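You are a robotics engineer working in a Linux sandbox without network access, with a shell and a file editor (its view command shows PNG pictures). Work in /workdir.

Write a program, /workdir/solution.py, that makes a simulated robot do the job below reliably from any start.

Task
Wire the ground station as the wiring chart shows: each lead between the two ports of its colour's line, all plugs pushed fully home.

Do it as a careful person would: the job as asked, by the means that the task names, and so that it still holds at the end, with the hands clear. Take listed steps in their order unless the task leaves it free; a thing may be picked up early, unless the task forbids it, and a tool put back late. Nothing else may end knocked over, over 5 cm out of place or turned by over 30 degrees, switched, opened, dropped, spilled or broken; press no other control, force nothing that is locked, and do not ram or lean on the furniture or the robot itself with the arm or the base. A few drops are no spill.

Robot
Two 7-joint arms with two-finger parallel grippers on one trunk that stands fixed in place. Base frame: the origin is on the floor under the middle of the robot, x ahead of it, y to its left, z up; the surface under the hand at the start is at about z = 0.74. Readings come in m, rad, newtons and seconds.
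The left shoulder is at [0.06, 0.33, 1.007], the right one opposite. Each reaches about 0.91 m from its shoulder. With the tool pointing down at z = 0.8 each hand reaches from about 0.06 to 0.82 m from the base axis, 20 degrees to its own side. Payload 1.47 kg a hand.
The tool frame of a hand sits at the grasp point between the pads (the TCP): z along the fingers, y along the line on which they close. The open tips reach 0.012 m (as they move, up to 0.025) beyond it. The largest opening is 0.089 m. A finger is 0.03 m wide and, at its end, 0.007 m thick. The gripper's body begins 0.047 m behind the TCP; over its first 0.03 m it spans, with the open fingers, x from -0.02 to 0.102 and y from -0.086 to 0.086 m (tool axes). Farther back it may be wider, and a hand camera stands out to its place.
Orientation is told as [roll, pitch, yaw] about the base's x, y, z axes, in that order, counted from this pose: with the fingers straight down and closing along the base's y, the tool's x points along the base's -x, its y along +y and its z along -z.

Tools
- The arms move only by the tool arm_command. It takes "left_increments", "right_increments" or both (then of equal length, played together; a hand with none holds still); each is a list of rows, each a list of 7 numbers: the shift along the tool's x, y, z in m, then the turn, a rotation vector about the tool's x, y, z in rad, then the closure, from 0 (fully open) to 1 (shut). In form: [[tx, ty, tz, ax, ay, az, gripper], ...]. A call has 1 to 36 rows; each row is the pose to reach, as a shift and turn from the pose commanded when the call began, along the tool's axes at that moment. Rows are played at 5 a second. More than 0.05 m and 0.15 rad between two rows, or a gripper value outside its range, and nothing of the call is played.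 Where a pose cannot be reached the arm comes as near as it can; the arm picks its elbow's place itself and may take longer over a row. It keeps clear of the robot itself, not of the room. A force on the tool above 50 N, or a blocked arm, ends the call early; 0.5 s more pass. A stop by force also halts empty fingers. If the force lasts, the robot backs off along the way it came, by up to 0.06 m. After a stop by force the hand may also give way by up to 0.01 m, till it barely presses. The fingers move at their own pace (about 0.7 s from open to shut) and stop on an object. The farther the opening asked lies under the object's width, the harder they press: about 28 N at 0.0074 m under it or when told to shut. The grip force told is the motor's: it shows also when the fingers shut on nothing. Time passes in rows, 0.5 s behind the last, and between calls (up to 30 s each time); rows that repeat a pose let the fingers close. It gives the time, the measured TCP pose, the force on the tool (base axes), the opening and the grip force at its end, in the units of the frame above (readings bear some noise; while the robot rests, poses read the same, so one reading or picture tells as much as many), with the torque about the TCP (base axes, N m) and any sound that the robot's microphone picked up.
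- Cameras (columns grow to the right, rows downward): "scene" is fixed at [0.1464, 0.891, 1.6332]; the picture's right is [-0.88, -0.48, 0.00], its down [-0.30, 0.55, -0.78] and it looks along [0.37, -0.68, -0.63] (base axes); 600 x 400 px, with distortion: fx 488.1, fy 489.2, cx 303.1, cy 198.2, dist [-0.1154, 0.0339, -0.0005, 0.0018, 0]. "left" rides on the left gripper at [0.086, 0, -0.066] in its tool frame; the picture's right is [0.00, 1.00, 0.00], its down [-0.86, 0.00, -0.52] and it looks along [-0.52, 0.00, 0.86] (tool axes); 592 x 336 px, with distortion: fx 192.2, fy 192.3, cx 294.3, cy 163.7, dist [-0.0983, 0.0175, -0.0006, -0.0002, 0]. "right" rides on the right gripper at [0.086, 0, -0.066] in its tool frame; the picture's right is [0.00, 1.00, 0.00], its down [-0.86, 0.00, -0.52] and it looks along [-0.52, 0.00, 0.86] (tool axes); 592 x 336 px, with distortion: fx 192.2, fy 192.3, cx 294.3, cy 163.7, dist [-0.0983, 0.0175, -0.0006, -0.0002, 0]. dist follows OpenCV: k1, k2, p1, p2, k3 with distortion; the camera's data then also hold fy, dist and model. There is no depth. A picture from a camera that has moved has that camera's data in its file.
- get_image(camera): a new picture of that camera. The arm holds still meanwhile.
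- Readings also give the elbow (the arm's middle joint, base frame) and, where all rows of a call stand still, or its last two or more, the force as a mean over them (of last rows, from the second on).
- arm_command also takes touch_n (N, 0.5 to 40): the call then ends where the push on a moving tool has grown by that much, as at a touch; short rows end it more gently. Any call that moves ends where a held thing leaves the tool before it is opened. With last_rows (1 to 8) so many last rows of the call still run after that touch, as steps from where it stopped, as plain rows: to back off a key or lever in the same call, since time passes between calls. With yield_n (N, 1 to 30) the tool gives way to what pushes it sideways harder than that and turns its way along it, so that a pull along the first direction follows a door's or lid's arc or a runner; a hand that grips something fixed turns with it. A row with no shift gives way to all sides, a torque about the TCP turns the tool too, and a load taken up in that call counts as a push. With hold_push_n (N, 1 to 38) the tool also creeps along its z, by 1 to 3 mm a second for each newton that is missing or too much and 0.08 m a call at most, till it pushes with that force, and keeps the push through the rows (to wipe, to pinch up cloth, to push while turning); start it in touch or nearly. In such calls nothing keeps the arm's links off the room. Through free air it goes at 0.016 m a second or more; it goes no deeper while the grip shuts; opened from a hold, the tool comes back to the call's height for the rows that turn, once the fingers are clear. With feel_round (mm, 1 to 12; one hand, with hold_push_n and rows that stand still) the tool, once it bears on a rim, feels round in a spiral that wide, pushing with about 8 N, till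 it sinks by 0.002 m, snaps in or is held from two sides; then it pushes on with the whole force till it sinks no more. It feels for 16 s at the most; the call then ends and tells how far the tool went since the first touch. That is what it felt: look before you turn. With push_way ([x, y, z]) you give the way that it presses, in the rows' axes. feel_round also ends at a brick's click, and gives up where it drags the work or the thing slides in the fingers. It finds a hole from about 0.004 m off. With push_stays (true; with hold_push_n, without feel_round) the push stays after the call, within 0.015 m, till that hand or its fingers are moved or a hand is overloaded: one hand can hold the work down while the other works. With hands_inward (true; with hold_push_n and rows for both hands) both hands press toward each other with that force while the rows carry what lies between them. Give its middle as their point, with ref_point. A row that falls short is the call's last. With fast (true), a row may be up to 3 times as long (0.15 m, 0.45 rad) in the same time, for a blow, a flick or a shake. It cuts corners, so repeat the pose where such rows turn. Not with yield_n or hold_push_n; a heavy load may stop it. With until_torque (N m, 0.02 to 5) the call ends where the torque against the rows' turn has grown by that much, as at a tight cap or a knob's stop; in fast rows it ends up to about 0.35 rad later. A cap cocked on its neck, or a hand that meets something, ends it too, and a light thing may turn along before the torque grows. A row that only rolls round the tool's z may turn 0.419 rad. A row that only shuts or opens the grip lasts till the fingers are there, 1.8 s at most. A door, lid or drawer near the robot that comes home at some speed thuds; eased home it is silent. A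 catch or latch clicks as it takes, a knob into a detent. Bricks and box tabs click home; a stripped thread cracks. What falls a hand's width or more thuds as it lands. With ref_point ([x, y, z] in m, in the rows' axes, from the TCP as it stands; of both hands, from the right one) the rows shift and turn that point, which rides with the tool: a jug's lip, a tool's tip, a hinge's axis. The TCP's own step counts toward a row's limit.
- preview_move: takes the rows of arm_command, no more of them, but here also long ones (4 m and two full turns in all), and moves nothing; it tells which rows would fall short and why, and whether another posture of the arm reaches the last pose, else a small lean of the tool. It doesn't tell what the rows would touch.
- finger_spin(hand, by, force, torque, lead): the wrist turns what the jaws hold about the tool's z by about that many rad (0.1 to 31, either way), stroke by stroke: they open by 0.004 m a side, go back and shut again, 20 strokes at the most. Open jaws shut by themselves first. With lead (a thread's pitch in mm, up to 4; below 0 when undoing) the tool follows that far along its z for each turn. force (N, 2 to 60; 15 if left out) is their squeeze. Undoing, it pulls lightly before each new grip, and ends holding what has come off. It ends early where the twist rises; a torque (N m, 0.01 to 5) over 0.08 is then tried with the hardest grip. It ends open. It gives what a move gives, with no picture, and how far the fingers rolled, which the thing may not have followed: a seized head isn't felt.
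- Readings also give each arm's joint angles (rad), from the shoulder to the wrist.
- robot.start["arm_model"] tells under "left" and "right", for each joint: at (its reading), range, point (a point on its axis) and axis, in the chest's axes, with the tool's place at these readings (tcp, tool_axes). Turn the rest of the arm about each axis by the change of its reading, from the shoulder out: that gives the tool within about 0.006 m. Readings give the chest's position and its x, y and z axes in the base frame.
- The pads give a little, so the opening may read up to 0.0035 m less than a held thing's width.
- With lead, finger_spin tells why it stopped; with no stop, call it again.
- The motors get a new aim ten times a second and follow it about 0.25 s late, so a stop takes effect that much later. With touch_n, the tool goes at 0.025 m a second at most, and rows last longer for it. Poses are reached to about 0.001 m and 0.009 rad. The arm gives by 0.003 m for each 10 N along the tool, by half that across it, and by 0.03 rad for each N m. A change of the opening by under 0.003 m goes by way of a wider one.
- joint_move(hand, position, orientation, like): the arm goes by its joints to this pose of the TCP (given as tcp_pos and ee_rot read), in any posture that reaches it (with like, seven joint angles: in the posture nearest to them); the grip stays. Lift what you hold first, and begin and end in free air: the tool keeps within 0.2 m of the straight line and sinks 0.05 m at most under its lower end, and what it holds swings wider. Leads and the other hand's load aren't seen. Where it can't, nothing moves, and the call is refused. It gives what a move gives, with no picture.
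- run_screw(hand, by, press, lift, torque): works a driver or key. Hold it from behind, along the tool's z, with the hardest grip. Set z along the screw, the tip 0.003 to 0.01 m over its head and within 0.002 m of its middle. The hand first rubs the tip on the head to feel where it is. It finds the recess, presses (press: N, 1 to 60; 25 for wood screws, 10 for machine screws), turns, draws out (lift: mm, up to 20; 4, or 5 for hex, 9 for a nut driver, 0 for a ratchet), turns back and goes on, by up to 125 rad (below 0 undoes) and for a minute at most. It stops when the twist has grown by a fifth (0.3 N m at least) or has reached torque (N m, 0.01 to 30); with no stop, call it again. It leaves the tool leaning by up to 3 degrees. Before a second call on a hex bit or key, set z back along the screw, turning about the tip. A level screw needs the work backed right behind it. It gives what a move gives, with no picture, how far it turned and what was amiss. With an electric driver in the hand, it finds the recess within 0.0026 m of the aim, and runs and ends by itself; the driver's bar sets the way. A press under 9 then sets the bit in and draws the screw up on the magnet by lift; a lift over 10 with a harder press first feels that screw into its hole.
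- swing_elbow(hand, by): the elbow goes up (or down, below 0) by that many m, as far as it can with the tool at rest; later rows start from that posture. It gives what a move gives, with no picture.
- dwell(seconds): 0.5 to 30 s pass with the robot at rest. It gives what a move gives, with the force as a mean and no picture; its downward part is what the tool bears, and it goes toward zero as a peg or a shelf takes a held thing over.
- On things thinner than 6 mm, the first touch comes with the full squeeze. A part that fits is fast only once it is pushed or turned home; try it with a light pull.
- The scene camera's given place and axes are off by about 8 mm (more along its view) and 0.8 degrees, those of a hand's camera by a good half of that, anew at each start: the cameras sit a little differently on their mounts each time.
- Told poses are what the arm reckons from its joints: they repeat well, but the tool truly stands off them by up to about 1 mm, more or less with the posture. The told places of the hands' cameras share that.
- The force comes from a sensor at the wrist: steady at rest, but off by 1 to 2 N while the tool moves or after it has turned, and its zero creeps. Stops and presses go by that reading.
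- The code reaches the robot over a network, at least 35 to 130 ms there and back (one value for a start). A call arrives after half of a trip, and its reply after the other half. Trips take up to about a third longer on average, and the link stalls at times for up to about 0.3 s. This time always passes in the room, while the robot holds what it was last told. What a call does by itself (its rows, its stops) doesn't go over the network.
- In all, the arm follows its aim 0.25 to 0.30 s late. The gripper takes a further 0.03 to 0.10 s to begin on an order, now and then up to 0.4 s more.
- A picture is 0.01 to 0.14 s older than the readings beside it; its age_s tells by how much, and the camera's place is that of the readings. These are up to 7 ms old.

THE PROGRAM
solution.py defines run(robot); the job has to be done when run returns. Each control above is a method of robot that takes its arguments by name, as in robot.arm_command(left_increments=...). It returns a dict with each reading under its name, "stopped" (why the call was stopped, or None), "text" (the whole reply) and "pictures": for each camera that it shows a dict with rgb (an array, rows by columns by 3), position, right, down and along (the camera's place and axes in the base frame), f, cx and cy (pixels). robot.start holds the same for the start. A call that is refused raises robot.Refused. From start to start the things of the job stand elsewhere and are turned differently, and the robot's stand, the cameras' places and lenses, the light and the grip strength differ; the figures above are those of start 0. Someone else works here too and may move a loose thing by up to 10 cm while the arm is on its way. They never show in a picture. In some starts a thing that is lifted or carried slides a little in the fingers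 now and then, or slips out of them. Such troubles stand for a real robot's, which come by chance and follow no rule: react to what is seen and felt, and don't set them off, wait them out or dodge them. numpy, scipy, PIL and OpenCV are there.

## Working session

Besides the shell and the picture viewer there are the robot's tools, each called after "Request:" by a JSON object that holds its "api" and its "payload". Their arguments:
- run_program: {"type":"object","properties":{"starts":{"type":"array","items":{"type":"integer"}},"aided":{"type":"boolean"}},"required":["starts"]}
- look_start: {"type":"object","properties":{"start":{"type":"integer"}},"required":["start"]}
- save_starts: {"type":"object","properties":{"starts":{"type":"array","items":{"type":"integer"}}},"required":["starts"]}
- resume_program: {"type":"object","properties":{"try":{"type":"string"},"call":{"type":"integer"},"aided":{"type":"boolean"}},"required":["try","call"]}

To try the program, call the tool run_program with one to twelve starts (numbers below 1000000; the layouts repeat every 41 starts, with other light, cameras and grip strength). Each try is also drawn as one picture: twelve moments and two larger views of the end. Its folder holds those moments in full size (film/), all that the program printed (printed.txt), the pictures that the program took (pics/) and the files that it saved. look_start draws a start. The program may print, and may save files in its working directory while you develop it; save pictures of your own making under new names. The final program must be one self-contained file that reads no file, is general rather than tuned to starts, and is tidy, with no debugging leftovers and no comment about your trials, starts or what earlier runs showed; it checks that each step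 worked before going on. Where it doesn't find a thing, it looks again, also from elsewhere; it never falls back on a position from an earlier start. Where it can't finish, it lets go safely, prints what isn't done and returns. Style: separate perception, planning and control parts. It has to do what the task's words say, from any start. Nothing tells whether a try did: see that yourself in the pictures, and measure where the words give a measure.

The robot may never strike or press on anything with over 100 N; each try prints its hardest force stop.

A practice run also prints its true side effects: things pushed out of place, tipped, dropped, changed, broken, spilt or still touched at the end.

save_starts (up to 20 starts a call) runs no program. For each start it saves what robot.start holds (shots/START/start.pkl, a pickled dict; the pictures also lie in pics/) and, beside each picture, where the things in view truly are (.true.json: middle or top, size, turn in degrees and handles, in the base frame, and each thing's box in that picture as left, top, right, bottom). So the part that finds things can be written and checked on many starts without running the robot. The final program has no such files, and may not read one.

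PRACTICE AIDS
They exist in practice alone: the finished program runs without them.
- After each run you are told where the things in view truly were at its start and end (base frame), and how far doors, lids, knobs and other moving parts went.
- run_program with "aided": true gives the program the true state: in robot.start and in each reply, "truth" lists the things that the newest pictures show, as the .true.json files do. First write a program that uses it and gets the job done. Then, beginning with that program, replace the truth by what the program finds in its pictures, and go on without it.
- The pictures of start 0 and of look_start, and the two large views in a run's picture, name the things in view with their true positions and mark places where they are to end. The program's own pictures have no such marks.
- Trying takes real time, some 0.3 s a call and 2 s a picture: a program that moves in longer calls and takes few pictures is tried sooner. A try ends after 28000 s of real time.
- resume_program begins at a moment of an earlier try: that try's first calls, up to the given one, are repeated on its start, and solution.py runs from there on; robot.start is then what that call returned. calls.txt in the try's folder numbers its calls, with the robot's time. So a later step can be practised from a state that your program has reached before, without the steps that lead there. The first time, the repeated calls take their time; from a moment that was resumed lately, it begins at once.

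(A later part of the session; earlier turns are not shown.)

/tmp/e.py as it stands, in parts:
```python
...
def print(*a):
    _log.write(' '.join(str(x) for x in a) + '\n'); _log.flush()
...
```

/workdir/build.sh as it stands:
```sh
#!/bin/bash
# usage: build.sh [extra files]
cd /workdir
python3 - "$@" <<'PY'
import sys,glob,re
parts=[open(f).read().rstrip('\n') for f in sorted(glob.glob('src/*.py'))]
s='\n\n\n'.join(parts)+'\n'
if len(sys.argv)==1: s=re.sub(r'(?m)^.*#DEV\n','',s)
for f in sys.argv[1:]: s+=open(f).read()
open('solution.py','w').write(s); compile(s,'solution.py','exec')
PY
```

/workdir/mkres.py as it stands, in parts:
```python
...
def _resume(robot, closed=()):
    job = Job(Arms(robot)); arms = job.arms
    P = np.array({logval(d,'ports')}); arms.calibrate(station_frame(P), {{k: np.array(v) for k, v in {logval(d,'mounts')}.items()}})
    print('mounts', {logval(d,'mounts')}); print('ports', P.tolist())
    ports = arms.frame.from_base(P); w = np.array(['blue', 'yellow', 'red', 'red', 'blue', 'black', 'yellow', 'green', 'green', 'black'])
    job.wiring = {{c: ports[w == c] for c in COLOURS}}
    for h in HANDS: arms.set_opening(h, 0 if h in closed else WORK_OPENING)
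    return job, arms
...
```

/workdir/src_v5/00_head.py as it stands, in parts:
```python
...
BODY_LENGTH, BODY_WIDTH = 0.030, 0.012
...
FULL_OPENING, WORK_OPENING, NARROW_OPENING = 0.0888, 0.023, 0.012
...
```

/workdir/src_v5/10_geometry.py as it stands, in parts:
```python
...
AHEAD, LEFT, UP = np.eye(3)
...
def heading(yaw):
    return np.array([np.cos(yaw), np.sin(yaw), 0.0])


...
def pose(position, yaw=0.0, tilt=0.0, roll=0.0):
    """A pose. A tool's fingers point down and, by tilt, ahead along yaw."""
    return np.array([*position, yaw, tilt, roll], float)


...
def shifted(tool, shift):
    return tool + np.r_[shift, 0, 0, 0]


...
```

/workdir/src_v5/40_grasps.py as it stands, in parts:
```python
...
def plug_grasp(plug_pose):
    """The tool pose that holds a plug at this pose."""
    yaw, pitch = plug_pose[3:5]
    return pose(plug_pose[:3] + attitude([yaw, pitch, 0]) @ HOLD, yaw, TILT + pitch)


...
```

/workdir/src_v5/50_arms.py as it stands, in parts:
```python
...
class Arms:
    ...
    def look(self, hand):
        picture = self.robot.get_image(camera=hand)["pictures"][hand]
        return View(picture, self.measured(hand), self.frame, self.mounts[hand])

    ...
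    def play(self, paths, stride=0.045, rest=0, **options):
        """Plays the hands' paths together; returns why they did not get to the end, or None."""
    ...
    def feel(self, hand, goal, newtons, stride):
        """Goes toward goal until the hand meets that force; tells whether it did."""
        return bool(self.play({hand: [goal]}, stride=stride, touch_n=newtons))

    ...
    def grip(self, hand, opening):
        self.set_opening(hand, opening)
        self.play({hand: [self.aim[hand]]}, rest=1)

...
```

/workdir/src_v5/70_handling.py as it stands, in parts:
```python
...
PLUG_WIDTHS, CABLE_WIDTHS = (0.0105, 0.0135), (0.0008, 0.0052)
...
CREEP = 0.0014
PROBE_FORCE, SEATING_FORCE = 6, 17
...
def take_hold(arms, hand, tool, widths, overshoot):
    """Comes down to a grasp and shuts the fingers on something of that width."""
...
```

Request:
{"api": "run_program", "payload": {"starts": [1230,1231,1233,1235,1236,1237,1239,1240,1241,1242,1245,1249]}}

```text
start 1230: the program ran to its end; ended at 1112 s after 829 calls; force stops 0; side effects: none; picture: runs/024_start1230/film.png
truly, at the start (base frame, m): red lead middle [0.386, -0.045, 0.744]; red plug middle [0.499, 0.007, 0.746], turned -76.0 degrees; red plug middle [0.509, -0.043, 0.746], turned -81.0 degrees; blue lead middle [0.464, -0.324, 0.742]; blue plug middle [0.551, -0.236, 0.746], turned -57.0 degrees; blue plug middle [0.579, -0.279, 0.746], turned -57.0 degrees; black lead middle [0.394, 0.113, 0.743]; black plug middle [0.506, 0.167, 0.746], turned -76.0 degrees; black plug middle [0.519, 0.116, 0.746], turned -76.0 degrees; yellow lead middle [0.467, -0.045, 0.743]; yellow plug middle [0.587, 0.001, 0.746], turned -81.0 degrees; yellow plug middle [0.592, -0.05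, 0.746], turned -79.0 degrees; green lead middle [0.468, 0.249, 0.743]; green plug middle [0.592, 0.276, 0.746], turned -90.0 degrees; green plug middle [0.592, 0.224, 0.746], turned -90.0 degrees; signal booster middle [0.43, 0.454, 0.769], turned -90.0 degrees
truly, at the end (base frame, m): red lead middle [0.506, 0.122, 0.754]; red plug middle [0.625, 0.16, 0.774], turned -90.0 degrees; red plug middle [0.625, 0.086, 0.774], turned -89.0 degrees; blue lead middle [0.52, 0.161, 0.761]; blue plug middle [0.625, 0.28, 0.774], turned -90.0 degrees; blue plug middle [0.625, 0.042, 0.774], turned -89.0 degrees; black lead middle [0.525, -0.13, 0.757]; black plug middle [0.625, -0.002, 0.774], turned -90.0 degrees; black plug middle [0.625, -0.258, 0.774], turned -90.0 degrees; yellow lead middle [0.54, 0.083, 0.762]; yellow plug middle [0.627, 0.236, 0.774], turned -90.0 degrees; yellow plug middle [0.627, -0.07, 0.774], turned -90.0 degrees; green lead middle [0.506, -0.159, 0.757]; green plug middle [0.627, -0.114, 0.774], turned -90.0 degrees; green plug middle [0.627, -0.21, 0.774], turned -90.0 degrees; signal booster middle [0.43, 0.454, 0.769], turned -90.0 degrees

start 1231: the program ran to its end; ended at 1036 s after 769 calls; force stops 0; side effects: none; picture: runs/024_start1231/film.png
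truly, at the start (base frame, m): red lead middle [0.342, 0.082, 0.743]; red plug middle [0.467, 0.077, 0.746], turned -105.0 degrees; red plug middle [0.454, 0.026, 0.746], turned -105.0 degrees; blue lead middle [0.345, -0.225, 0.743]; blue plug middle [0.434, -0.137, 0.746], turned -57.0 degrees; blue plug middle [0.462, -0.181, 0.746], turned -57.0 degrees; black lead middle [0.415, 0.102, 0.743]; black plug middle [0.536, 0.116, 0.746], turned -95.0 degrees; black plug middle [0.532, 0.064, 0.746], turned -95.0 degrees; yellow lead middle [0.356, -0.104, 0.743]; yellow plug middle [0.464, -0.04, 0.746], turned -71.0 degrees; yellow plug middle [0.481, -0.089, 0.746], turned -71.0 degrees; green lead middle [0.264, 0.185, 0.741]; green plug middle [0.385, 0.221, 0.746], turned -86.0 degrees; green plug middle [0.389, 0.169, 0.746], turned -86.0 degrees; signal booster middle [0.38, 0.504, 0.769], turned -90.0 degrees
truly, at the end (base frame, m): red lead middle [0.456, 0.177, 0.755]; red plug middle [0.575, 0.21, 0.774], turned -90.0 degrees; red plug middle [0.575, 0.136, 0.774], turned -90.0 degrees; blue lead middle [0.47, 0.211, 0.759]; blue plug middle [0.575, 0.33, 0.774], turned -89.0 degrees; blue plug middle [0.575, 0.092, 0.774], turned -90.0 degrees; black lead middle [0.473, -0.081, 0.761]; black plug middle [0.575, 0.048, 0.774], turned -90.0 degrees; black plug middle [0.575, -0.208, 0.774], turned -90.0 degrees; yellow lead middle [0.489, 0.133, 0.763]; yellow plug middle [0.577, 0.286, 0.774], turned -90.0 degrees; yellow plug middle [0.577, -0.02, 0.774], turned -90.0 degrees; green lead middle [0.456, -0.112, 0.756]; green plug middle [0.577, -0.064, 0.774], turned -90.0 degrees; green plug middle [0.577, -0.16, 0.774], turned -90.0 degrees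; wiring chart middle [0.819, 0.111, 0.903], turned -94.0 degrees

start 1233: the program ran to its end; ended at 1028 s after 786 calls; force stops 0; side effects: none; picture: runs/024_start1233/film.png
truly, at the start (base frame, m): red lead middle [0.417, -0.097, 0.743]; red plug middle [0.537, -0.064, 0.746], turned -87.0 degrees; red plug middle [0.54, -0.116, 0.746], turned -87.0 degrees; blue lead middle [0.432, -0.342, 0.743]; blue plug middle [0.556, -0.334, 0.746], turned -98.0 degrees; blue plug middle [0.548, -0.385, 0.746], turned -98.0 degrees; black lead middle [0.412, 0.012, 0.743]; black plug middle [0.535, 0.026, 0.746], turned -96.0 degrees; black plug middle [0.53, -0.026, 0.746], turned -96.0 degrees; yellow lead middle [0.349, -0.19, 0.742]; yellow plug middle [0.471, -0.158, 0.746], turned -87.0 degrees; yellow plug middle [0.474, -0.21, 0.746], turned -87.0 degrees; green lead middle [0.375, 0.182, 0.743]; green plug middle [0.496, 0.146, 0.746], turned -119.0 degrees; green plug middle [0.471, 0.1, 0.746], turned -119.0 degrees; signal booster middle [0.43, 0.354, 0.769], turned -90.0 degrees
truly, at the end (base frame, m): red lead middle [0.506, 0.027, 0.755]; red plug middle [0.625, 0.06, 0.774], turned -90.0 degrees; red plug middle [0.625, -0.014, 0.774], turned -90.0 degrees; blue lead middle [0.52, 0.06, 0.76]; blue plug middle [0.625, 0.18, 0.774], turned -90.0 degrees; blue plug middle [0.625, -0.058, 0.774], turned -89.0 degrees; black lead middle [0.525, -0.231, 0.757]; black plug middle [0.625, -0.102, 0.774], turned -89.0 degrees; black plug middle [0.625, -0.358, 0.774], turned -89.0 degrees; yellow lead middle [0.54, -0.017, 0.762]; yellow plug middle [0.627, 0.136, 0.774], turned -90.0 degrees; yellow plug middle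 [0.627, -0.17, 0.774], turned -90.0 degrees; green lead middle [0.506, -0.261, 0.757]; green plug middle [0.627, -0.214, 0.774], turned -89.0 degrees; green plug middle [0.627, -0.31, 0.774], turned -89.0 degrees; signal booster middle [0.43, 0.354, 0.769], turned -90.0 degrees

start 1235: the program ran to its end; ended at 1037 s after 820 calls; force stops 0; side effects: none; picture: runs/024_start1235/film.png
truly, at the start (base frame, m): red lead middle [0.333, 0.145, 0.743]; red plug middle [0.446, 0.096, 0.746], turned -121.0 degrees; red plug middle [0.418, 0.053, 0.746], turned -127.0 degrees; blue lead middle [0.265, -0.012, 0.744]; blue plug middle [0.393, -0.023, 0.746], turned -101.0 degrees; blue plug middle [0.371, -0.069, 0.746], turned -109.0 degrees; black lead middle [0.295, 0.245, 0.743]; black plug middle [0.418, 0.208, 0.746], turned -111.0 degrees; black plug middle [0.392, 0.179, 0.746], turned -114.0 degrees; yellow lead middle [0.353, 0.012, 0.743]; yellow plug middle [0.479, -0.01, 0.746], turned -112.0 degrees; yellow plug middle [0.457, -0.056, 0.746], turned -110.0 degrees; green lead middle [0.342, 0.349, 0.743]; green plug middle [0.461, 0.403, 0.746], turned -74.0 degrees; green plug middle [0.462, 0.35, 0.746], turned -70.0 degrees; wiring chart middle [0.771, 0.173, 0.903], turned -91.0 degrees
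truly, at the end (base frame, m): red lead middle [0.405, 0.228, 0.755]; red plug middle [0.525, 0.26, 0.774], turned -90.0 degrees; red plug middle [0.525, 0.186, 0.774], turned -90.0 degrees; blue lead middle [0.421, 0.261, 0.755]; blue plug middle [0.525, 0.38, 0.774], turned -90.0 degrees; blue plug middle [0.525, 0.142, 0.774], turned -90.0 degrees; black lead middle [0.424, -0.03, 0.761]; black plug middle [0.525, 0.098, 0.774], turned -90.0 degrees; black plug middle [0.525, -0.158, 0.774], turned -90.0 degrees; yellow lead middle [0.439, 0.183, 0.763]; yellow plug middle [0.527, 0.336, 0.774], turned -90.0 degrees; yellow plug middle [0.527, 0.03, 0.774], turned -90.0 degrees; green lead middle [0.406, -0.059, 0.756]; green plug middle [0.527, -0.014, 0.774], turned -90.0 degrees; green plug middle [0.527, -0.11, 0.774], turned -90.0 degrees; wiring chart middle [0.771, 0.173, 0.903], turned -91.0 degrees

start 1236: the program ran to its end; ended at 1110 s after 794 calls; force stops 0; side effects: none; picture: runs/024_start1236/film.png
truly, at the start (base frame, m): red lead middle [0.474, 0.183, 0.743]; red plug middle [0.588, 0.136, 0.746], turned -125.0 degrees; red plug middle [0.559, 0.092, 0.746], turned -125.0 degrees; blue lead middle [0.431, -0.203, 0.743]; blue plug middle [0.544, -0.15, 0.746], turned -77.0 degrees; blue plug middle [0.556, -0.201, 0.746], turned -77.0 degrees; black lead middle [0.389, 0.204, 0.744]; black plug middle [0.511, 0.225, 0.746], turned -92.0 degrees; black plug middle [0.509, 0.173, 0.746], turned -93.0 degrees; yellow lead middle [0.407, 0.06, 0.743]; yellow plug middle [0.529, 0.026, 0.746], turned -117.0 degrees; yellow plug middle [0.505, -0.02, 0.746], turned -117.0 degrees; green lead middle [0.43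, 0.391, 0.743]; green plug middle [0.555, 0.408, 0.746], turned -94.0 degrees; green plug middle [0.552, 0.356, 0.746], turned -94.0 degrees; signal booster middle [0.43, 0.554, 0.769], turned -90.0 degrees
truly, at the end (base frame, m): red lead middle [0.506, 0.226, 0.754]; red plug middle [0.625, 0.26, 0.774], turned -89.0 degrees; red plug middle [0.625, 0.186, 0.774], turned -89.0 degrees; blue lead middle [0.52, 0.26, 0.76]; blue plug middle [0.625, 0.38, 0.774], turned -90.0 degrees; blue plug middle [0.625, 0.142, 0.774], turned -89.0 degrees; black lead middle [0.523, -0.031, 0.761]; black plug middle [0.625, 0.098, 0.774], turned -89.0 degrees; black plug middle [0.625, -0.158, 0.774], turned -91.0 degrees; yellow lead middle [0.539, 0.182, 0.762]; yellow plug middle [0.627, 0.336, 0.774], turned -89.0 degrees; yellow plug middle [0.627, 0.03, 0.774], turned -90.0 degrees; green lead middle [0.506, -0.063, 0.756]; green plug middle [0.627, -0.014, 0.774], turned -91.0 degrees; green plug middle [0.627, -0.11, 0.774], turned -91.0 degrees; signal booster middle [0.43, 0.554, 0.769], turned -90.0 degrees

start 1237: the program ran to its end; ended at 1159 s after 877 calls; force stops 0; side effects: none; picture: runs/024_start1237/film.png
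truly, at the start (base frame, m): red lead middle [0.345, -0.007, 0.743]; red plug middle [0.464, 0.03, 0.746], turned -80.0 degrees; red plug middle [0.469, -0.023, 0.746], turned -84.0 degrees; blue lead middle [0.365, -0.162, 0.743]; blue plug middle [0.479, -0.213, 0.746], turned -125.0 degrees; blue plug middle [0.447, -0.254, 0.746], turned -129.0 degrees; black lead middle [0.358, 0.179, 0.743]; black plug middle [0.481, 0.161, 0.746], turned -110.0 degrees; black plug middle [0.463, 0.112, 0.746], turned -110.0 degrees; yellow lead middle [0.336, -0.068, 0.743]; yellow plug middle [0.461, -0.067, 0.746], turned -103.0 degrees; yellow plug middle [0.455, -0.117, 0.746], turned -102.0 degrees; green lead middle [0.334, 0.331, 0.743]; green plug middle [0.453, 0.288, 0.746], turned -121.0 degrees; green plug middle [0.426, 0.244, 0.746], turned -121.0 degrees; wiring chart middle [0.767, 0.084, 0.903], turned -95.0 degrees
truly, at the end (base frame, m): red lead middle [0.406, 0.119, 0.754]; red plug middle [0.525, 0.16, 0.774], turned -89.0 degrees; red plug middle [0.525, 0.086, 0.774], turned -89.0 degrees; blue lead middle [0.42, 0.16, 0.76]; blue plug middle [0.525, 0.28, 0.774], turned -89.0 degrees; blue plug middle [0.525, 0.042, 0.774], turned -89.0 degrees; black lead middle [0.424, -0.129, 0.761]; black plug middle [0.525, -0.002, 0.774], turned -90.0 degrees; black plug middle [0.525, -0.258, 0.774], turned -90.0 degrees; yellow lead middle [0.439, 0.083, 0.762]; yellow plug middle [0.527, 0.236, 0.774], turned -89.0 degrees; yellow plug middle [0.527, -0.07, 0.774], turned -90.0 degrees; green lead middle [0.406, -0.159, 0.755]; green plug middle [0.527, -0.114, 0.774], turned -90.0 degrees; green plug middle [0.527, -0.21, 0.774], turned -90.0 degrees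; signal booster middle [0.33, 0.454, 0.769], turned -90.0 degrees

start 1239: the program ran to its end; ended at 1361 s after 972 calls; force stops 0; side effects: none; picture: runs/024_start1239/film.png
truly, at the start (base frame, m): red lead middle [0.393, 0.025, 0.744]; red plug middle [0.517, 0.012, 0.746], turned -109.0 degrees; red plug middle [0.5, -0.037, 0.746], turned -108.0 degrees; blue lead middle [0.337, -0.165, 0.745]; blue plug middle [0.47, -0.189, 0.746], turned -105.0 degrees; blue plug middle [0.427, -0.232, 0.746], turned -106.0 degrees; black lead middle [0.351, 0.076, 0.743]; black plug middle [0.448, 0.153, 0.746], turned -62.0 degrees; black plug middle [0.47, 0.11, 0.746], turned -71.0 degrees; yellow lead middle [0.341, -0.142, 0.743]; yellow plug middle [0.458, -0.098, 0.746], turned -81.0 degrees; yellow plug middle [0.468, -0.15, 0.746], turned -86.0 degrees; green lead middle [0.405, 0.196, 0.743]; green plug middle [0.498, 0.282, 0.746], turned -59.0 degrees; green plug middle [0.524, 0.237, 0.746], turned -59.0 degrees; signal booster middle [0.38, 0.454, 0.769], turned -90.0 degrees
truly, at the end (base frame, m): red lead middle [0.456, 0.126, 0.754]; red plug middle [0.575, 0.16, 0.774], turned -89.0 degrees; red plug middle [0.575, 0.086, 0.774], turned -90.0 degrees; blue lead middle [0.47, 0.161, 0.759]; blue plug middle [0.574, 0.28, 0.773], turned -90.0 degrees; blue plug middle [0.575, 0.042, 0.774], turned -90.0 degrees; black lead middle [0.493, -0.128, 0.764]; black plug middle [0.575, -0.002, 0.774], turned -97.0 degrees; black plug middle [0.575, -0.258, 0.774], turned 90.0 degrees; yellow lead middle [0.489, 0.083, 0.763]; yellow plug middle [0.577, 0.236, 0.774], turned -90.0 degrees; yellow plug middle [0.577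, -0.07, 0.774], turned -91.0 degrees; green lead middle [0.456, -0.159, 0.759]; green plug middle [0.577, -0.114, 0.774], turned -90.0 degrees; green plug middle [0.577, -0.21, 0.774], turned -90.0 degrees

start 1240: the program ran to its end; ended at 1165 s after 854 calls; force stops 0; side effects: none; picture: runs/024_start1240/film.png
truly, at the start (base frame, m): red lead middle [0.357, -0.029, 0.743]; red plug middle [0.476, 0.008, 0.746], turned -85.0 degrees; red plug middle [0.48, -0.044, 0.746], turned -85.0 degrees; blue lead middle [0.285, -0.137, 0.742]; blue plug middle [0.402, -0.18, 0.746], turned -122.0 degrees; blue plug middle [0.374, -0.224, 0.746], turned -122.0 degrees; black lead middle [0.339, 0.129, 0.743]; black plug middle [0.463, 0.138, 0.746], turned -98.0 degrees; black plug middle [0.456, 0.087, 0.746], turned -98.0 degrees; yellow lead middle [0.376, -0.175, 0.747]; yellow plug middle [0.485, -0.116, 0.746], turned -72.0 degrees; yellow plug middle [0.501, -0.165, 0.746], turned -72.0 degrees; green lead middle [0.37, 0.31, 0.743]; green plug middle [0.495, 0.286, 0.746], turned -113.0 degrees; green plug middle [0.474, 0.238, 0.746], turned -113.0 degrees; signal booster middle [0.38, 0.454, 0.769], turned -90.0 degrees
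truly, at the end (base frame, m): red lead middle [0.455, 0.125, 0.755]; red plug middle [0.575, 0.16, 0.774], turned -90.0 degrees; red plug middle [0.575, 0.086, 0.774], turned -90.0 degrees; blue lead middle [0.47, 0.161, 0.761]; blue plug middle [0.575, 0.28, 0.774], turned -90.0 degrees; blue plug middle [0.574, 0.042, 0.775], turned -90.0 degrees; black lead middle [0.475, -0.129, 0.755]; black plug middle [0.575, -0.002, 0.774], turned -90.0 degrees; black plug middle [0.575, -0.258, 0.774], turned -90.0 degrees; yellow lead middle [0.488, 0.083, 0.764]; yellow plug middle [0.577, 0.236, 0.774], turned -90.0 degrees; yellow plug middle [0.577, -0.07, 0.774], turned -90.0 degrees; green lead middle [0.456, -0.16, 0.756]; green plug middle [0.577, -0.114, 0.774], turned -90.0 degrees; green plug middle [0.577, -0.21, 0.774], turned -90.0 degrees; signal booster middle [0.38, 0.454, 0.769], turned -90.0 degrees

start 1241: the program ran to its end; ended at 1177 s after 886 calls; force stops 0; side effects: none; picture: runs/024_start1241/film.png
truly, at the start (base frame, m): red lead middle [0.446, -0.018, 0.743]; red plug middle [0.555, 0.041, 0.746], turned -74.0 degrees; red plug middle [0.57, -0.009, 0.746], turned -74.0 degrees; blue lead middle [0.448, -0.163, 0.745]; blue plug middle [0.574, -0.191, 0.746], turned -112.0 degrees; blue plug middle [0.543, -0.231, 0.746], turned -106.0 degrees; black lead middle [0.464, 0.098, 0.743]; black plug middle [0.576, 0.152, 0.746], turned -76.0 degrees; black plug middle [0.588, 0.101, 0.746], turned -76.0 degrees; yellow lead middle [0.455, -0.132, 0.743]; yellow plug middle [0.568, -0.078, 0.746], turned -77.0 degrees; yellow plug middle [0.582, -0.128, 0.746], turned -77.0 degrees; green lead middle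 [0.468, 0.34, 0.743]; green plug middle [0.591, 0.312, 0.746], turned -115.0 degrees; green plug middle [0.569, 0.265, 0.746], turned -115.0 degrees; signal booster middle [0.43, 0.454, 0.769], turned -90.0 degrees
truly, at the end (base frame, m): red lead middle [0.506, 0.127, 0.755]; red plug middle [0.625, 0.16, 0.774], turned -90.0 degrees; red plug middle [0.625, 0.086, 0.774], turned -90.0 degrees; blue lead middle [0.52, 0.161, 0.76]; blue plug middle [0.625, 0.28, 0.774], turned -89.0 degrees; blue plug middle [0.625, 0.042, 0.774], turned -89.0 degrees; black lead middle [0.524, -0.129, 0.762]; black plug middle [0.625, -0.002, 0.774], turned -91.0 degrees; black plug middle [0.625, -0.258, 0.774], turned -91.0 degrees; yellow lead middle [0.539, 0.083, 0.762]; yellow plug middle [0.627, 0.236, 0.774], turned -90.0 degrees; yellow plug middle [0.627, -0.07, 0.774], turned -91.0 degrees; green lead middle [0.506, -0.163, 0.756]; green plug middle [0.627, -0.114, 0.774], turned -91.0 degrees; green plug middle [0.627, -0.21, 0.774], turned -91.0 degrees; signal booster middle [0.43, 0.454, 0.769], turned -90.0 degrees

start 1242: the program ran to its end; ended at 1196 s after 885 calls; force stops 0; side effects: none; picture: runs/024_start1242/film.png
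truly, at the start (base frame, m): red lead middle [0.329, 0.003, 0.744]; red plug middle [0.45, 0.039, 0.746], turned -82.0 degrees; red plug middle [0.45, -0.01, 0.746], turned -88.0 degrees; blue lead middle [0.334, -0.209, 0.743]; blue plug middle [0.457, -0.189, 0.746], turned -93.0 degrees; blue plug middle [0.454, -0.241, 0.746], turned -93.0 degrees; black lead middle [0.333, 0.072, 0.743]; black plug middle [0.436, 0.157, 0.746], turned -61.0 degrees; black plug middle [0.442, 0.106, 0.746], turned -56.0 degrees; yellow lead middle [0.342, -0.072, 0.744]; yellow plug middle [0.466, -0.093, 0.746], turned -111.0 degrees; yellow plug middle [0.449, -0.142, 0.746], turned -112.0 degrees; green lead middle [0.294, 0.303, 0.743]; green plug middle [0.417, 0.272, 0.746], turned -116.0 degrees; green plug middle [0.394, 0.226, 0.746], turned -116.0 degrees; wiring chart middle [0.757, -0.015, 0.903], turned -97.0 degrees
truly, at the end (base frame, m): red lead middle [0.406, 0.122, 0.757]; red plug middle [0.525, 0.086, 0.774], turned 90.0 degrees; red plug middle [0.525, 0.16, 0.774], turned 90.0 degrees; blue lead middle [0.42, 0.161, 0.762]; blue plug middle [0.525, 0.28, 0.774], turned -90.0 degrees; blue plug middle [0.525, 0.042, 0.774], turned -90.0 degrees; black lead middle [0.424, -0.13, 0.762]; black plug middle [0.525, -0.002, 0.774], turned -90.0 degrees; black plug middle [0.525, -0.258, 0.774], turned -90.0 degrees; yellow lead middle [0.439, 0.082, 0.765]; yellow plug middle [0.527, 0.236, 0.774], turned -90.0 degrees; yellow plug middle [0.527, -0.07, 0.774], turned -90.0 degrees; green lead middle [0.406, -0.158, 0.756]; green plug middle [0.527, -0.114, 0.774], turned -90.0 degrees; green plug middle [0.527, -0.21, 0.774], turned -89.0 degrees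; signal booster middle [0.33, 0.454, 0.769], turned -90.0 degrees

start 1245: the program ran to its end; ended at 1053 s after 778 calls; force stops 0; side effects: none; picture: runs/024_start1245/film.png
truly, at the start (base frame, m): red lead middle [0.336, -0.03, 0.743]; red plug middle [0.442, 0.034, 0.746], turned -71.0 degrees; red plug middle [0.459, -0.015, 0.746], turned -71.0 degrees; blue lead middle [0.258, -0.193, 0.743]; blue plug middle [0.382, -0.18, 0.746], turned -96.0 degrees; blue plug middle [0.376, -0.232, 0.746], turned -96.0 degrees; black lead middle [0.339, 0.127, 0.743]; black plug middle [0.458, 0.162, 0.746], turned -86.0 degrees; black plug middle [0.462, 0.11, 0.746], turned -86.0 degrees; yellow lead middle [0.368, -0.172, 0.743]; yellow plug middle [0.487, -0.13, 0.746], turned -83.0 degrees; yellow plug middle [0.494, -0.182, 0.746], turned -83.0 degrees; green lead middle [0.273, 0.239, 0.743]; green plug middle [0.398, 0.263, 0.746], turned -91.0 degrees; green plug middle [0.397, 0.211, 0.746], turned -91.0 degrees; signal booster middle [0.33, 0.454, 0.769], turned -90.0 degrees
truly, at the end (base frame, m): red lead middle [0.406, 0.127, 0.754]; red plug middle [0.525, 0.16, 0.774], turned -90.0 degrees; red plug middle [0.525, 0.086, 0.774], turned -90.0 degrees; blue lead middle [0.42, 0.163, 0.76]; blue plug middle [0.525, 0.28, 0.774], turned -90.0 degrees; blue plug middle [0.525, 0.042, 0.774], turned -90.0 degrees; black lead middle [0.424, -0.129, 0.761]; black plug middle [0.525, -0.002, 0.774], turned -91.0 degrees; black plug middle [0.525, -0.258, 0.774], turned -90.0 degrees; yellow lead middle [0.439, 0.084, 0.762]; yellow plug middle [0.527, 0.236, 0.774], turned -90.0 degrees; yellow plug middle [0.527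, -0.07, 0.774], turned -91.0 degrees; green lead middle [0.406, -0.159, 0.755]; green plug middle [0.527, -0.114, 0.774], turned -90.0 degrees; green plug middle [0.527, -0.21, 0.774], turned -91.0 degrees; wiring chart middle [0.77, 0.053, 0.903], turned -90.0 degrees

start 1249: the program ran to its end; ended at 1198 s after 885 calls; force stops 0; side effects: none; picture: runs/024_start1249/film.png
truly, at the start (base frame, m): red lead middle [0.364, -0.026, 0.743]; red plug middle [0.469, 0.041, 0.746], turned -69.0 degrees; red plug middle [0.487, -0.007, 0.746], turned -70.0 degrees; blue lead middle [0.321, -0.312, 0.743]; blue plug middle [0.412, -0.227, 0.746], turned -59.0 degrees; blue plug middle [0.439, -0.272, 0.746], turned -59.0 degrees; black lead middle [0.307, 0.064, 0.743]; black plug middle [0.399, 0.147, 0.746], turned -60.0 degrees; black plug middle [0.425, 0.102, 0.746], turned -60.0 degrees; yellow lead middle [0.309, -0.109, 0.743]; yellow plug middle [0.429, -0.121, 0.746], turned -111.0 degrees; yellow plug middle [0.424, -0.171, 0.746], turned -115.0 degrees; green lead middle [0.301, 0.243, 0.743]; green plug middle [0.427, 0.243, 0.746], turned -102.0 degrees; green plug middle [0.416, 0.192, 0.746], turned -102.0 degrees; signal booster middle [0.33, 0.454, 0.769], turned -90.0 degrees
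truly, at the end (base frame, m): red lead middle [0.406, 0.126, 0.754]; red plug middle [0.525, 0.16, 0.774], turned -90.0 degrees; red plug middle [0.525, 0.086, 0.774], turned -90.0 degrees; blue lead middle [0.42, 0.161, 0.759]; blue plug middle [0.525, 0.28, 0.774], turned -90.0 degrees; blue plug middle [0.525, 0.042, 0.774], turned -90.0 degrees; black lead middle [0.424, -0.129, 0.76]; black plug middle [0.525, -0.002, 0.774], turned -90.0 degrees; black plug middle [0.525, -0.258, 0.774], turned -90.0 degrees; yellow lead middle [0.439, 0.083, 0.762]; yellow plug middle [0.527, 0.236, 0.774], turned -90.0 degrees; yellow plug middle [0.527, -0.07, 0.774], turned -91.0 degrees; green lead middle [0.406, -0.165, 0.755]; green plug middle [0.527, -0.114, 0.774], turned -90.0 degrees; green plug middle [0.527, -0.21, 0.774], turned -90.0 degrees; signal booster middle [0.33, 0.454, 0.769], turned -90.0 degrees
```

```bash
cd /workdir; cat /tmp/sim400.txt | cut -c1-900; for d in runs/024_*; do echo "$d: $(grep -c AGENDA $d/log.txt) agendas; $(grep -hE 'Setback|Stopped|cannot|Not done|Traceback' $d/log.txt | cut -c1-100 | tr '\n' '|')"; done; grep -E "PRESS|SEATED" runs/024_start1239/log.txt | tail -8;  grep -E "PRESS|SEATED" runs/024_start1240/log.txt | tail -18 | head -8
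```

```text
626 26 [0.635 0.01 ] yel>(-0.28,-0.12,0.0) gre>(-0.28,-0.26,0.0) bla>(-0.30,0.28,0.0) red0 ! redFREE redFREE red1 yel>(-0.30,-0.06,0.0) bla>(-0.33,0.26,0.0) yel1 yel0 gre>(-0.33,-0.16,0.4) ! blu>(-0.30,0.08,0.0) ! gre>(-0.30,-0.20,0.0) bla>(-0.33,-0.12,0.4) blu>(-0.33,0.18,0.4) blu0 blu1 gre0 gre1 bla0 blaFREE bla1
671 25 [0.535 0.01 ] bla>(-0.28,0.28,0.0) yel>(-0.30,-0.02,0.4) red>(-0.30,-0.18,0.4) gre>(-0.30,-0.28,0.0) bla>(-0.30,0.20,0.4) ! ! yel~ yel1 yel0 ! red>(-0.33,-0.12,0.4) red0 red1 gre>(-0.33,-0.20,0.4) blu>(-0.30,0.10,0.0) gre1 gre0 bla>(-0.33,-0.12,0.4) bla0 blaFREE bla1 blu>(-0.33,0.18,0.4) blu0 blu1
718 26 [0.635 0.06 ] red>(-0.30,-0.28,0.0) bla>(-0.33,0.00,0.0) yel>(-0.28,0.12,0.0) gre>(-0.28,-0.14,0.0) bla>(-0.30,0.28,0.0) yel0 yel1 red>(-0.30,0.04,0.0) gre>(-0.30,-0.28,0.0) blu>(-0.30,0.16,0.0) gre0 gre1 ! ! red~ bla>(-0.30,-0.20,0.4) red>(-0.33,-0.06,0.4) blu1 blu0 red0 redFREE ! redFREE red1 bla0 bla1
757 30 [0.635 0.01 ] bla>(-0.28,-0.20,0.0) yel>(-0.30,-0.14,0.0) red0 red1 gre>(-0.30,0.28,0.0) yel>(-0.30,-0.06,0.0) yel1 yel0 bla>(-0.33,-0.16,0.4) blu>(-0.30,0.08,0.0) bla0 bla1 gre>(-0.30,-0.20,0.4) blu>(-0.33,0.18,0.4) blu0 blu1 ! gre>(-0.28,-0.16,-0.4) gre>(-0.30,-0.18,0.0) gre>(-0.30,-0.14,0.0) gre>(-0.30,-0.10,-0.4) ! gre>(-0.30,-0.24,0.4) ! gre>(-0.30,-0.22,0.0) gre>(-0.33,-0.18,0.0) gre>(-0.28,-0.18,0.0) gre0 greFREE gre1
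19.08125 [(13, 1), (15, 2), (16, 8), (17, 27), (18, 34), (19, 29), (20, 25), (21, 18), (22, 4), (23, 5), (24, 3), (25, 1), (26, 2), (30, 1)] {'FAR': [], 'CROSS': [], 'UNDER': [619, 674, 725], 'OVER': [], 'HIND': [], 'STUCK': [], 'FREE': [600, 602, 605, 607, 610, 615, 618, 622, 623, 626, 627, 629, 638, 639, 644, 645, 646, 647, 649, 651, 652, 655, 657, 661, 663, 667, 668, 670, 671, 673, 676, 678, 680, 686, 687, 689, 690, 700, 703, 707, 709, 710, 711, 712, 713, 715, 718, 719, 721, 723, 725, 729, 730, 731, 736, 737, 739, 742, 752, 757, 758]}
runs/024_start1230: 17 agendas; 
runs/024_start1231: 15 agendas; 
runs/024_start1233: 16 agendas; 
runs/024_start1235: 15 agendas; 
runs/024_start1236: 16 agendas; 
runs/024_start1237: 18 agendas; 
runs/024_start1239: 23 agendas; Setback: a finger came down on something.|
runs/024_start1240: 18 agendas; 
runs/024_start1241: 19 agendas; 
runs/024_start1242: 23 agendas; Setback: a finger came down on something.|
runs/024_start1245: 16 agendas; 
runs/024_start1249: 18 agendas; 
PRESS [-0.0001  0.1487  0.034 ] 0.3 
SEATED 933 red 0.149 False
SEATED 936 yellow 0.225 False
PRESS [0.0001 0.2249 0.0339] 0.3 
SEATED 943 yellow 0.225 False
SEATED 946 blue 0.269 False
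PRESS [-0.      0.2691  0.0339] 0.6 
SEATED 953 blue 0.269 False
SEATED 774 black -0.013 False
PRESS [ 0.     -0.0131  0.0339] 0.1 
SEATED 781 black -0.013 False
SEATED 788 blue 0.031 False
PRESS [-0.0001  0.0309  0.034 ] 0.2 
SEATED 795 blue 0.031 False
SEATED 798 red 0.075 False
PRESS [-0.0001  0.0749  0.034 ] 0.2 
```

```bash
cd /workdir && ls runs | sed 's/_start.*//' | sort | uniq -c | tr '\n' ' '; grep -h SEATED runs/017*/log.txt | tail -24; grep -n "def SEATED" -A12 devwrap.py; ls runs/024_start1239; grep -E "PUSH|PRESS" runs/024_start1239/log.txt
```

```text
      1 002       3 003       1 004       1 005       2 006       4 007       2 008       1 009       6 010       3 011      12 012       4 013      12 014       1 015       1 016      12 017      12 018      12 019       1 020       1 021       1 022       1 023      12 024 SEATED 1039 yellow -0.081 [15.0 -0.1 -1.2][-179.9 1.0]
SEATED 1079 yellow 0.225 [14.4 0.3 -1.0][-179.9 0.0]
SEATED 1119 black -0.269 [1.3 -0.3 -0.8][0.1 -1.0]
SEATED 1163 black -0.013 [0.9 -0.0 -0.9][0.1 -1.0]
SEATED 1185 black -0.269 [1.3 -0.3 -0.9][0.1 0.0]
SEATED 1192 black -0.269 [1.3 -0.2 -0.9][-0.9 0.0]
SEATED 1195 green -0.221 [1.3 -0.3 -0.9][0.1 0.0]
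SEATED 1202 green -0.221 [1.3 -0.2 -0.9][-0.9 0.0]
SEATED 1205 green -0.125 [1.0 -0.2 -1.0][0.1 0.0]
SEATED 1212 green -0.125 [1.0 -0.0 -1.0][-0.9 0.0]
SEATED 1215 yellow -0.081 [15.0 -0.1 -1.0][-179.9 0.0]
SEATED 1222 yellow -0.081 [15.0 0.8 -1.0][179.1 0.0]
SEATED 1225 black -0.013 [0.9 -0.0 -0.9][0.1 -1.0]
SEATED 1232 black -0.013 [0.9 0.0 -1.0][-0.9 0.0]
SEATED 1239 blue 0.031 [0.9 0.1 -1.0][0.1 0.0]
SEATED 1246 blue 0.031 [0.9 0.1 -1.0][0.1 0.0]
SEATED 1249 red 0.075 [0.8 0.2 -1.0][0.1 0.0]
SEATED 1256 red 0.075 [0.8 0.2 -1.0][0.1 0.0]
SEATED 1259 red 0.149 [0.7 0.3 -1.0][0.1 0.0]
SEATED 1266 red 0.149 [0.7 0.3 -1.0][0.1 0.0]
SEATED 1269 yellow 0.225 [14.4 0.3 -1.0][-179.9 0.0]
SEATED 1276 yellow 0.225 [14.4 0.3 -1.0][-179.9 0.0]
SEATED 1279 blue 0.269 [-0.6 0.4 -0.8][0.1 -1.0]
SEATED 1286 blue 0.269 [0.4 0.4 -0.8][0.1 -1.0]
49:def SEATED(arms, hand, colour, port):
50-    arms.look(hand); q = _nearest(arms, colour, port)
51-    print('SEATED', SPY.n, colour, round(port[1], 3), q is not None and _f((q[:3] - port + 0.015 * AHEAD) * 1000) + _f(np.degrees(q[3:5])))
52-def SEEN(job, number, leads):
53-    print('ROUND', number, SPY.n, *[f'{l.colour}{l.seats}{len(l.loose)}/{run_along(l.line)[-1]:.2f}' + ''.join('<' + c[:3] for c in l.beneath) for l in leads])
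54-    _pickle.dump((job.arms.frame.origin, job.arms.frame.yaw, (SPY.n, dict(job.toil), {c: set(s) for c, s in job.seats.items()}), [(l.colour, l.ports, [(p.pose, p.likeness, p.seat) for p in l.plugs], l.line, l.beneath) for l in leads]), open(f'leads{number}.pkl', 'wb'))
55-_run = run
56-def run(robot):
57-    global SPY
58-    SPY = _Spy(robot)
59-    try:
60-        _run(SPY)
61-    except Exception:
calls.txt
film
film.png
leads0.pkl
leads1.pkl
leads10.pkl
leads11.pkl
leads12.pkl
leads13.pkl
leads14.pkl
leads15.pkl
leads16.pkl
leads17.pkl
leads18.pkl
leads19.pkl
leads2.pkl
leads20.pkl
leads21.pkl
leads22.pkl
leads3.pkl
leads4.pkl
leads5.pkl
leads6.pkl
leads7.pkl
leads8.pkl
leads9.pkl
log.txt
pics
printed.txt
solution.py
truth.jsonl
PUSH [0. 0. 0.] 6 6.6 
PUSH [0. 0. 0.] 17 0.4 snap
PUSH [0. 0. 0.] 6 4.7 
PUSH [0. 0. 0.] 17 -0.2 snap
PUSH [0. 0. 0.] 6 6.2 
PUSH [0. 0. 0.] 17 0.4 snap
PUSH [0. 0. 0.] 6 6.0 
PUSH [0. 0. 0.] 17 0.2 snap
PUSH [0. 0. 0.] 6 6.2 
PUSH [0. 0. 0.] 17 0.8 snap
PUSH [0. 0. 0.] 6 9.8 
PUSH [0. 0. 2.] 6 6.0 
PUSH [0. 0. 2.] 17 0.8 snap
PUSH [0. 0. 0.] 6 9.0 
PUSH [0. 0. 0.] 17 2.0 snap
PUSH [0. 0. 0.] 6 5.8 
PUSH [0. 0. 0.] 17 -0.3 snap
PUSH [0. 0. 0.] 6 6.6 
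PUSH [0. 0. 0.] 17 0.9 snap
PUSH [0. 0. 0.] 6 6.7 
PUSH [0. 0. 0.] 17 1.3 snap
PRESS [ 0.     -0.2691  0.034 ] 0.3 
PRESS [ 0.0002 -0.221   0.0339] 0.3 
PRESS [ 0.0001 -0.1249  0.034 ] 0.1 
PRESS [ 0.     -0.081   0.0341] 0.1 
PRESS [-0.0001 -0.013   0.034 ] 0.1 
PRESS [-0.0001  0.0307  0.034 ] 0.1 
PRESS [-0.0001  0.0746  0.034 ] 0.2 
PRESS [-0.0001  0.1487  0.034 ] 0.3 
PRESS [0.0001 0.2249 0.0339] 0.3 
PRESS [-0.      0.2691  0.0339] 0.6 
```

```bash
cd /workdir && d=$(ls -d runs/017* | head -1); tail -1 $d/truth.jsonl | cut -c1-1800; echo; tail -32 runs/024_start1239/calls.txt | cut -c1-220; cat runs/024_start1239/printed.txt | tail -5 | cut -c1-300
```

```text
{"n": 1036, "call": "joint_move", "kw": {"hand": "right", "position": [0.4, -0.22, 1.0], "orientation": [0, 0, 0], "like": [1.3, -0.6, -0.8, 2.3, -0.4, 1.3, -2.4]}, "stopped": null, "time": 1407.2, "left_tcp_pos": [0.4001, 0.2196, 1.0004], "left_ee_rot": [0.004, -0.002, 0.002], "left_force": [-0.1, -0.1, -0.2], "left_ft_torque": [0.03, -0.02, -0.03], "left_width": 0.0228, "left_gripper_force": 0.0, "left_joint angles": [1.258, -0.593, -0.771, 2.318, -0.421, 1.302, -2.44], "left_elbow": [0.0541, 0.4682, 1.271], "right_tcp_pos": [0.3996, -0.2198, 0.9998], "right_ee_rot": [-0.003, 0.0, 0.0], "right_force": [-0.3, 0.2, 0.4], "right_ft_torque": [-0.03, -0.05, 0.0], "right_width": 0.0228, "right_gripper_force": 0.1, "right_joint angles": [1.258, -0.593, -0.773, 2.318, -0.421, 1.302, -2.443], "right_elbow": [0.0541, -0.468, 1.271], "chest position": [0.0, 0.0004, 1.0069], "chest axes": [[1.0, 0.0, 0.0], [0.0, 1.0, -0.0001], [0.0, 0.0001, 1.0]], "truth": [{"name": "red lead", "centre": [0.408, 0.113, 0.757], "corners": [[0.342, 0.133, 0.742], [0.349, 0.079, 0.742], [0.497, 0.086, 0.774], [0.497, 0.16, 0.774]], "top_z":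 0.774}, {"name": "red plug", "centre": [0.525, 0.086, 0.774], "size": [0.012, 0.012, 0.04], "yaw": 90.0, "tilt": 90, "foot_top_z": [0.768, 0.78]}, {"name": "red plug", "centre": [0.525, 0.16, 0.774], "size": [0.012, 0.012, 0.04], "yaw": 90.0, "tilt": 90, "foot_top_z": [0.768, 0.78]}, {"name": "blue lead", "centre": [0.366, 0.067, 0.75], "corners": [[0.296, 0.051, 0.742], [0.338, 0.012, 0.746], [0.497, 0.043, 0.772], [0.388, 0.168, 0.746]], "top_z": 0.772}, {"name": "blue plug", "centre": [0.412, 0.182, 0.746], "size": [0.012, 0.012, 0.04], "yaw": -61.0, "tilt": 90, "foot_top_z": [0.74, 0.752]}, {"name": "blue plug", "centre": [0.524, 0.042, 0.773], "size": [0.012

941 1325.0 s arm_command
942 1326.2 s arm_command
943 1326.3 s get_image
944 1326.4 s preview_move
945 1327.2 s arm_command
946 1327.3 s get_image
947 1328.7 s arm_command
948 1331.9 s arm_command
949 1333.1 s arm_command
950 1335.3 s arm_command
951 1336.5 s arm_command
952 1337.8 s arm_command
953 1337.8 s get_image
954 1339.5 s arm_command
955 1341.6 s joint_move
956 1343.8 s joint_move
957 1346.5 s arm_command
958 1346.7 s get_image
959 1346.7 s get_image
960 1348.8 s arm_command
961 1348.9 s get_image
962 1349.0 s get_image
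963 1351.2 s arm_command
964 1351.3 s get_image
965 1351.4 s get_image
966 1353.6 s arm_command
967 1353.7 s get_image
968 1353.8 s get_image
969 1357.1 s arm_command
970 1358.7 s joint_move
971 1360.0 s arm_command
972 1361.2 s joint_move
```

```bash
cd /workdir && cat devwrap.py | head -50; cat mkres.py; cat exp8.py
```

```text
import time as _time, pickle as _pickle, json as _json, traceback as _tb
_log = open('log.txt', 'w')
_truth = open('truth.jsonl', 'w')
np.set_printoptions(precision=4, suppress=True, linewidth=200)
def print(*a):
    _log.write(' '.join(str(x) for x in a) + '\n'); _log.flush()
class _Spy:
    def __init__(s, robot):
        s._r = robot; s.start = robot.start; s.Refused = robot.Refused; s.n = 0; s.truth = robot.start.get('truth'); s.t0 = _time.time()
    def __getattr__(s, name):
        f = getattr(s._r, name)
        def call(**kw):
            s.n += 1
            r = f(**kw)
            if r.get('truth'): s.truth = r['truth']
            rec = {k: v for k, v in r.items() if k not in ('pictures', 'text')}
            _truth.write(_json.dumps({'n': s.n, 'call': name, 'kw': {k: v for k, v in kw.items() if 'incre' not in k}, **rec}, default=str) + '\n'); _truth.flush()
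            if name == 'get_image':
                p = dict(r['pictures'][kw['camera']]); rgb = p.pop('rgb')
                print(f'  #{s.n} image {kw["camera"]} {p["position"]}')
            elif name == 'preview_move':
                print(f'  #{s.n} preview {list(kw)[0][:5]} {r["text"][:200]}')
            else:
                hs = [h for h in HANDS if h + '_increments' in kw or kw.get('hand') == h]
                print(f'  #{s.n} {name[:3]} t={r["time"]} real={_time.time()-s.t0:.0f}', *[f'{h[0]} {r[h+"_tcp_pos"]} {r[h+"_ee_rot"]} F{r[h+"_force"]} w{r[h+"_width"]} e{r[h+"_elbow"][2]:.2f}'.replace(', ', ',') for h in hs], {k: v for k, v in kw.items() if 'incre' not in k} or '', r.get('heard') or '', (r['stopped'] or '')[:110], ' '.join(l[:150] for l in r['text'].split('\n') if 'short' in l))
            return r
        return call
def _true(arms, colour=None):
    out = []
    for t in SPY.truth or []:
        if 'plug' in t['name'] and 'yaw' in t and colour in (None, t['name'].split()[0]):
            c = t['name'].split()[0]; a = [wrapped(np.radians(t['yaw'] + 90) - arms.frame.yaw), np.radians(t.get('tilt', 0) - 90), 0]
            out.append((c, pose(arms.frame.from_base(t['centre']) - attitude(a)[:, 0] * PIN_LENGTH[c] / 2, *a)))
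    return out
def _nearest(arms, colour, p):
    T = [q for _, q in _true(arms, colour)]
    return min(T, key=lambda q: length(q[:3] - p)) if T else None
def _f(v): return '[' + ' '.join('%.1f' % x for x in v) + ']'
def SNAP(hand): SPY.get_image(camera='scene')
def INHAND(held, tag, port=None):
    arms = held.arms; v = arms.look(held.hand); t = v.tool; p = t[:3] + tool_axes(t) @ held.offset; q = _nearest(arms, held.colour, p); ring = ''
    if port is not None:
        px = ring_near(v, port)
        if px is not None: r = v.rays(px); ring = 'ring' + _f((v.position + r * (port[0] - v.position[0]) / r[0] - port)[1:] * 1000)
    print('INHAND', held.colour, held.hand, tag, q is not None and _f((q[:3] - p) @ attitude([t[3], 0, 0]) * 1000) + _f(np.degrees([q[3] - t[3], q[4] - t[4] + held.tilt])), ring)
    print('held', [SPY.n, held.colour, tag, held.offset.tolist(), float(held.tilt)])
def SEATED(arms, hand, colour, port):
    arms.look(hand); q = _nearest(arms, colour, port)
"""mkres.py run expfile: builds a solution for resume_program with the run's calibration"""
import sys,os
from scenes import logval
d='runs/'+sys.argv[1]
head=f'''
def _resume(robot, closed=()):
    job = Job(Arms(robot)); arms = job.arms
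    P = np.array({logval(d,'ports')}); arms.calibrate(station_frame(P), {{k: np.array(v) for k, v in {logval(d,'mounts')}.items()}})
    print('mounts', {logval(d,'mounts')}); print('ports', P.tolist())
    ports = arms.frame.from_base(P); w = np.array(['blue', 'yellow', 'red', 'red', 'blue', 'black', 'yellow', 'green', 'green', 'black'])
    job.wiring = {{c: ports[w == c] for c in COLOURS}}
    for h in HANDS: arms.set_opening(h, 0 if h in closed else WORK_OPENING)
    return job, arms
def HANG(arms, hand, colour, tag, scene=False):
    v = arms.look(hand); t = v.tool
    if scene: SPY.get_image(camera='scene')
    raw = sorted([(arms.frame.from_base(x['centre']) - t[:3], x.get('tilt', 0)) for x in SPY.truth if x['name'] == colour + ' plug'], key=lambda r: -r[0][1])
    print('HANG', SPY.n, tag, 'z%.3f' % t[2], *[_f(p * 1000) + str(a) for p, a in raw], [x['centre'][2] for x in SPY.truth if x['name'] == colour + ' lead'])
'''
open('/tmp/e.py','w').write(open('devwrap.py').read()+head+open(sys.argv[2]).read()); os.system('./build.sh /tmp/e.py')
def _run(robot):
    job, arms = _resume(robot, ['left'])
    job.seats['red'] = {0, 1}; job.seats['yellow'] = {0, 1}
    job.let_go(); job.look(0)
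```

```bash
cd /workdir && grep -E "#9(4[5-9]|5[0-4]) " runs/024_start1239/log.txt | cut -c1-260; cat > exp9.py <<'E'
def T(arms, tag):
    arms.look('left')
    print('T', tag, [(x['centre'], x.get('yaw'), x.get('tilt'), x.get('foot_top_z'), x.get('corners')) for x in SPY.truth if x['name'].startswith('blue')])
def _run(robot):
    job, arms = _resume(robot)
    hand = 'left'; port = job.wiring['blue'][0]
    T(arms, 'before')
    for k in range(2):
        tool = plug_grasp(pose(port - (BODY_LENGTH / 2 + 0.004) * AHEAD - 0.003 * UP))
        take_hold(arms, hand, tool, PLUG_WIDTHS, 0); T(arms, 'gripped')
        arms.feel(hand, shifted(arms.aim[hand], 0.02 * AHEAD), SEATING_FORCE, CREEP); T(arms, 'pushed')
        arms.grip(hand, WORK_OPENING); T(arms, 'opened')
        tool = arms.aim[hand]
        arms.play({hand: [shifted(tool, 0.05 * UP - 0.02 * np.sin(tool[4]) * heading(tool[3]))]}, stride=0.02); T(arms, 'left')
        for i in range(3):
            robot.dwell(seconds=20); T(arms, 'dwell')
E
python3 mkres.py 024_start1239 exp9.py
```

```text
  #945 arm t=1327.2 real=1865 l [0.5463,0.2807,0.8475] [-0.01,-0.424,0.011] F[-0.1,0.3,0.1] w0.0227 e1.29    
  #946 image left [0.4406 0.2805 0.8716]
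  #947 arm t=1328.7 real=1866 l [0.553,0.2803,0.8121] [-0.009,-0.424,0.011] F[0.0,0.0,-0.2] w0.0227 e1.28    
  #948 arm t=1331.9 real=1868 l [0.553,0.2799,0.7947] [-0.009,-0.424,0.009] F[-0.1,0.0,-0.4] w0.0227 e1.28 {'touch_n': 3}   
  #949 arm t=1333.1 real=1869 l [0.5528,0.2797,0.7945] [-0.009,-0.424,0.009] F[-0.5,-0.5,0.0] w0.0119 e1.28    
  #950 arm t=1335.3 real=1872 l [0.5534,0.2797,0.7949] [-0.009,-0.412,0.008] F[-0.6,0.2,1.3] w0.0119 e1.28 {'touch_n': 17}  stopped in row 8 (left hand): the force on the tool changed by as much as was asked; the commanded pose now li 
  #951 arm t=1336.5 real=1873 l [0.5536,0.2801,0.7942] [-0.012,-0.424,0.009] F[0.1,0.1,0.4] w0.0227 e1.28    
  #952 arm t=1337.8 real=1874 l [0.545,0.2801,0.844] [-0.012,-0.424,0.01] F[0.2,0.0,-0.1] w0.0227 e1.29    
  #953 image left [0.4393 0.2793 0.8687]
  #954 arm t=1339.5 real=1876 l [0.4746,0.2812,0.9883] [-0.007,-0.428,0.007] F[0.1,0.0,0.4] w0.0227 e1.29    
```

Request:
{"api": "resume_program", "payload": {"try": "024_start1239", "call": 945, "aided": true}}

```text
start 1239: the program ran to its end; ended at 1473 s after 33 calls; force stops 0; side effects: none; picture: runs/025_start1239/film.png
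truly, at the start (base frame, m): red lead middle [0.393, 0.025, 0.744]; red plug middle [0.517, 0.012, 0.746], turned -109.0 degrees; red plug middle [0.5, -0.037, 0.746], turned -108.0 degrees; blue lead middle [0.337, -0.165, 0.745]; blue plug middle [0.47, -0.189, 0.746], turned -105.0 degrees; blue plug middle [0.427, -0.232, 0.746], turned -106.0 degrees; black lead middle [0.351, 0.076, 0.743]; black plug middle [0.448, 0.153, 0.746], turned -62.0 degrees; black plug middle [0.47, 0.11, 0.746], turned -71.0 degrees; yellow lead middle [0.341, -0.142, 0.743]; yellow plug middle [0.458, -0.098, 0.746], turned -81.0 degrees; yellow plug middle [0.468, -0.15, 0.746], turned -86.0 degrees; green lead middle [0.405, 0.196, 0.743]; green plug middle [0.498, 0.282, 0.746], turned -59.0 degrees; green plug middle [0.524, 0.237, 0.746], turned -59.0 degrees; signal booster middle [0.38, 0.454, 0.769], turned -90.0 degrees
truly, at the end (base frame, m): red lead middle [0.456, 0.126, 0.754]; red plug middle [0.575, 0.16, 0.774], turned -89.0 degrees; red plug middle [0.575, 0.086, 0.774], turned -90.0 degrees; blue lead middle [0.47, 0.161, 0.759]; blue plug middle [0.574, 0.28, 0.773], turned -90.0 degrees; blue plug middle [0.575, 0.042, 0.774], turned -90.0 degrees; black lead middle [0.493, -0.128, 0.764]; black plug middle [0.575, -0.002, 0.774], turned -97.0 degrees; black plug middle [0.575, -0.258, 0.774], turned 90.0 degrees; yellow lead middle [0.489, 0.083, 0.763]; yellow plug middle [0.577, 0.236, 0.774], turned -90.0 degrees; yellow plug middle [0.577, -0.07, 0.774], turned -91.0 degrees; green lead middle [0.456, -0.159, 0.759]; green plug middle [0.577, -0.114, 0.774], turned -90.0 degrees; green plug middle [0.577, -0.21, 0.774], turned -90.0 degrees;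 wiring chart middle [0.835, 0.048, 0.903], turned -90.0 degrees
```

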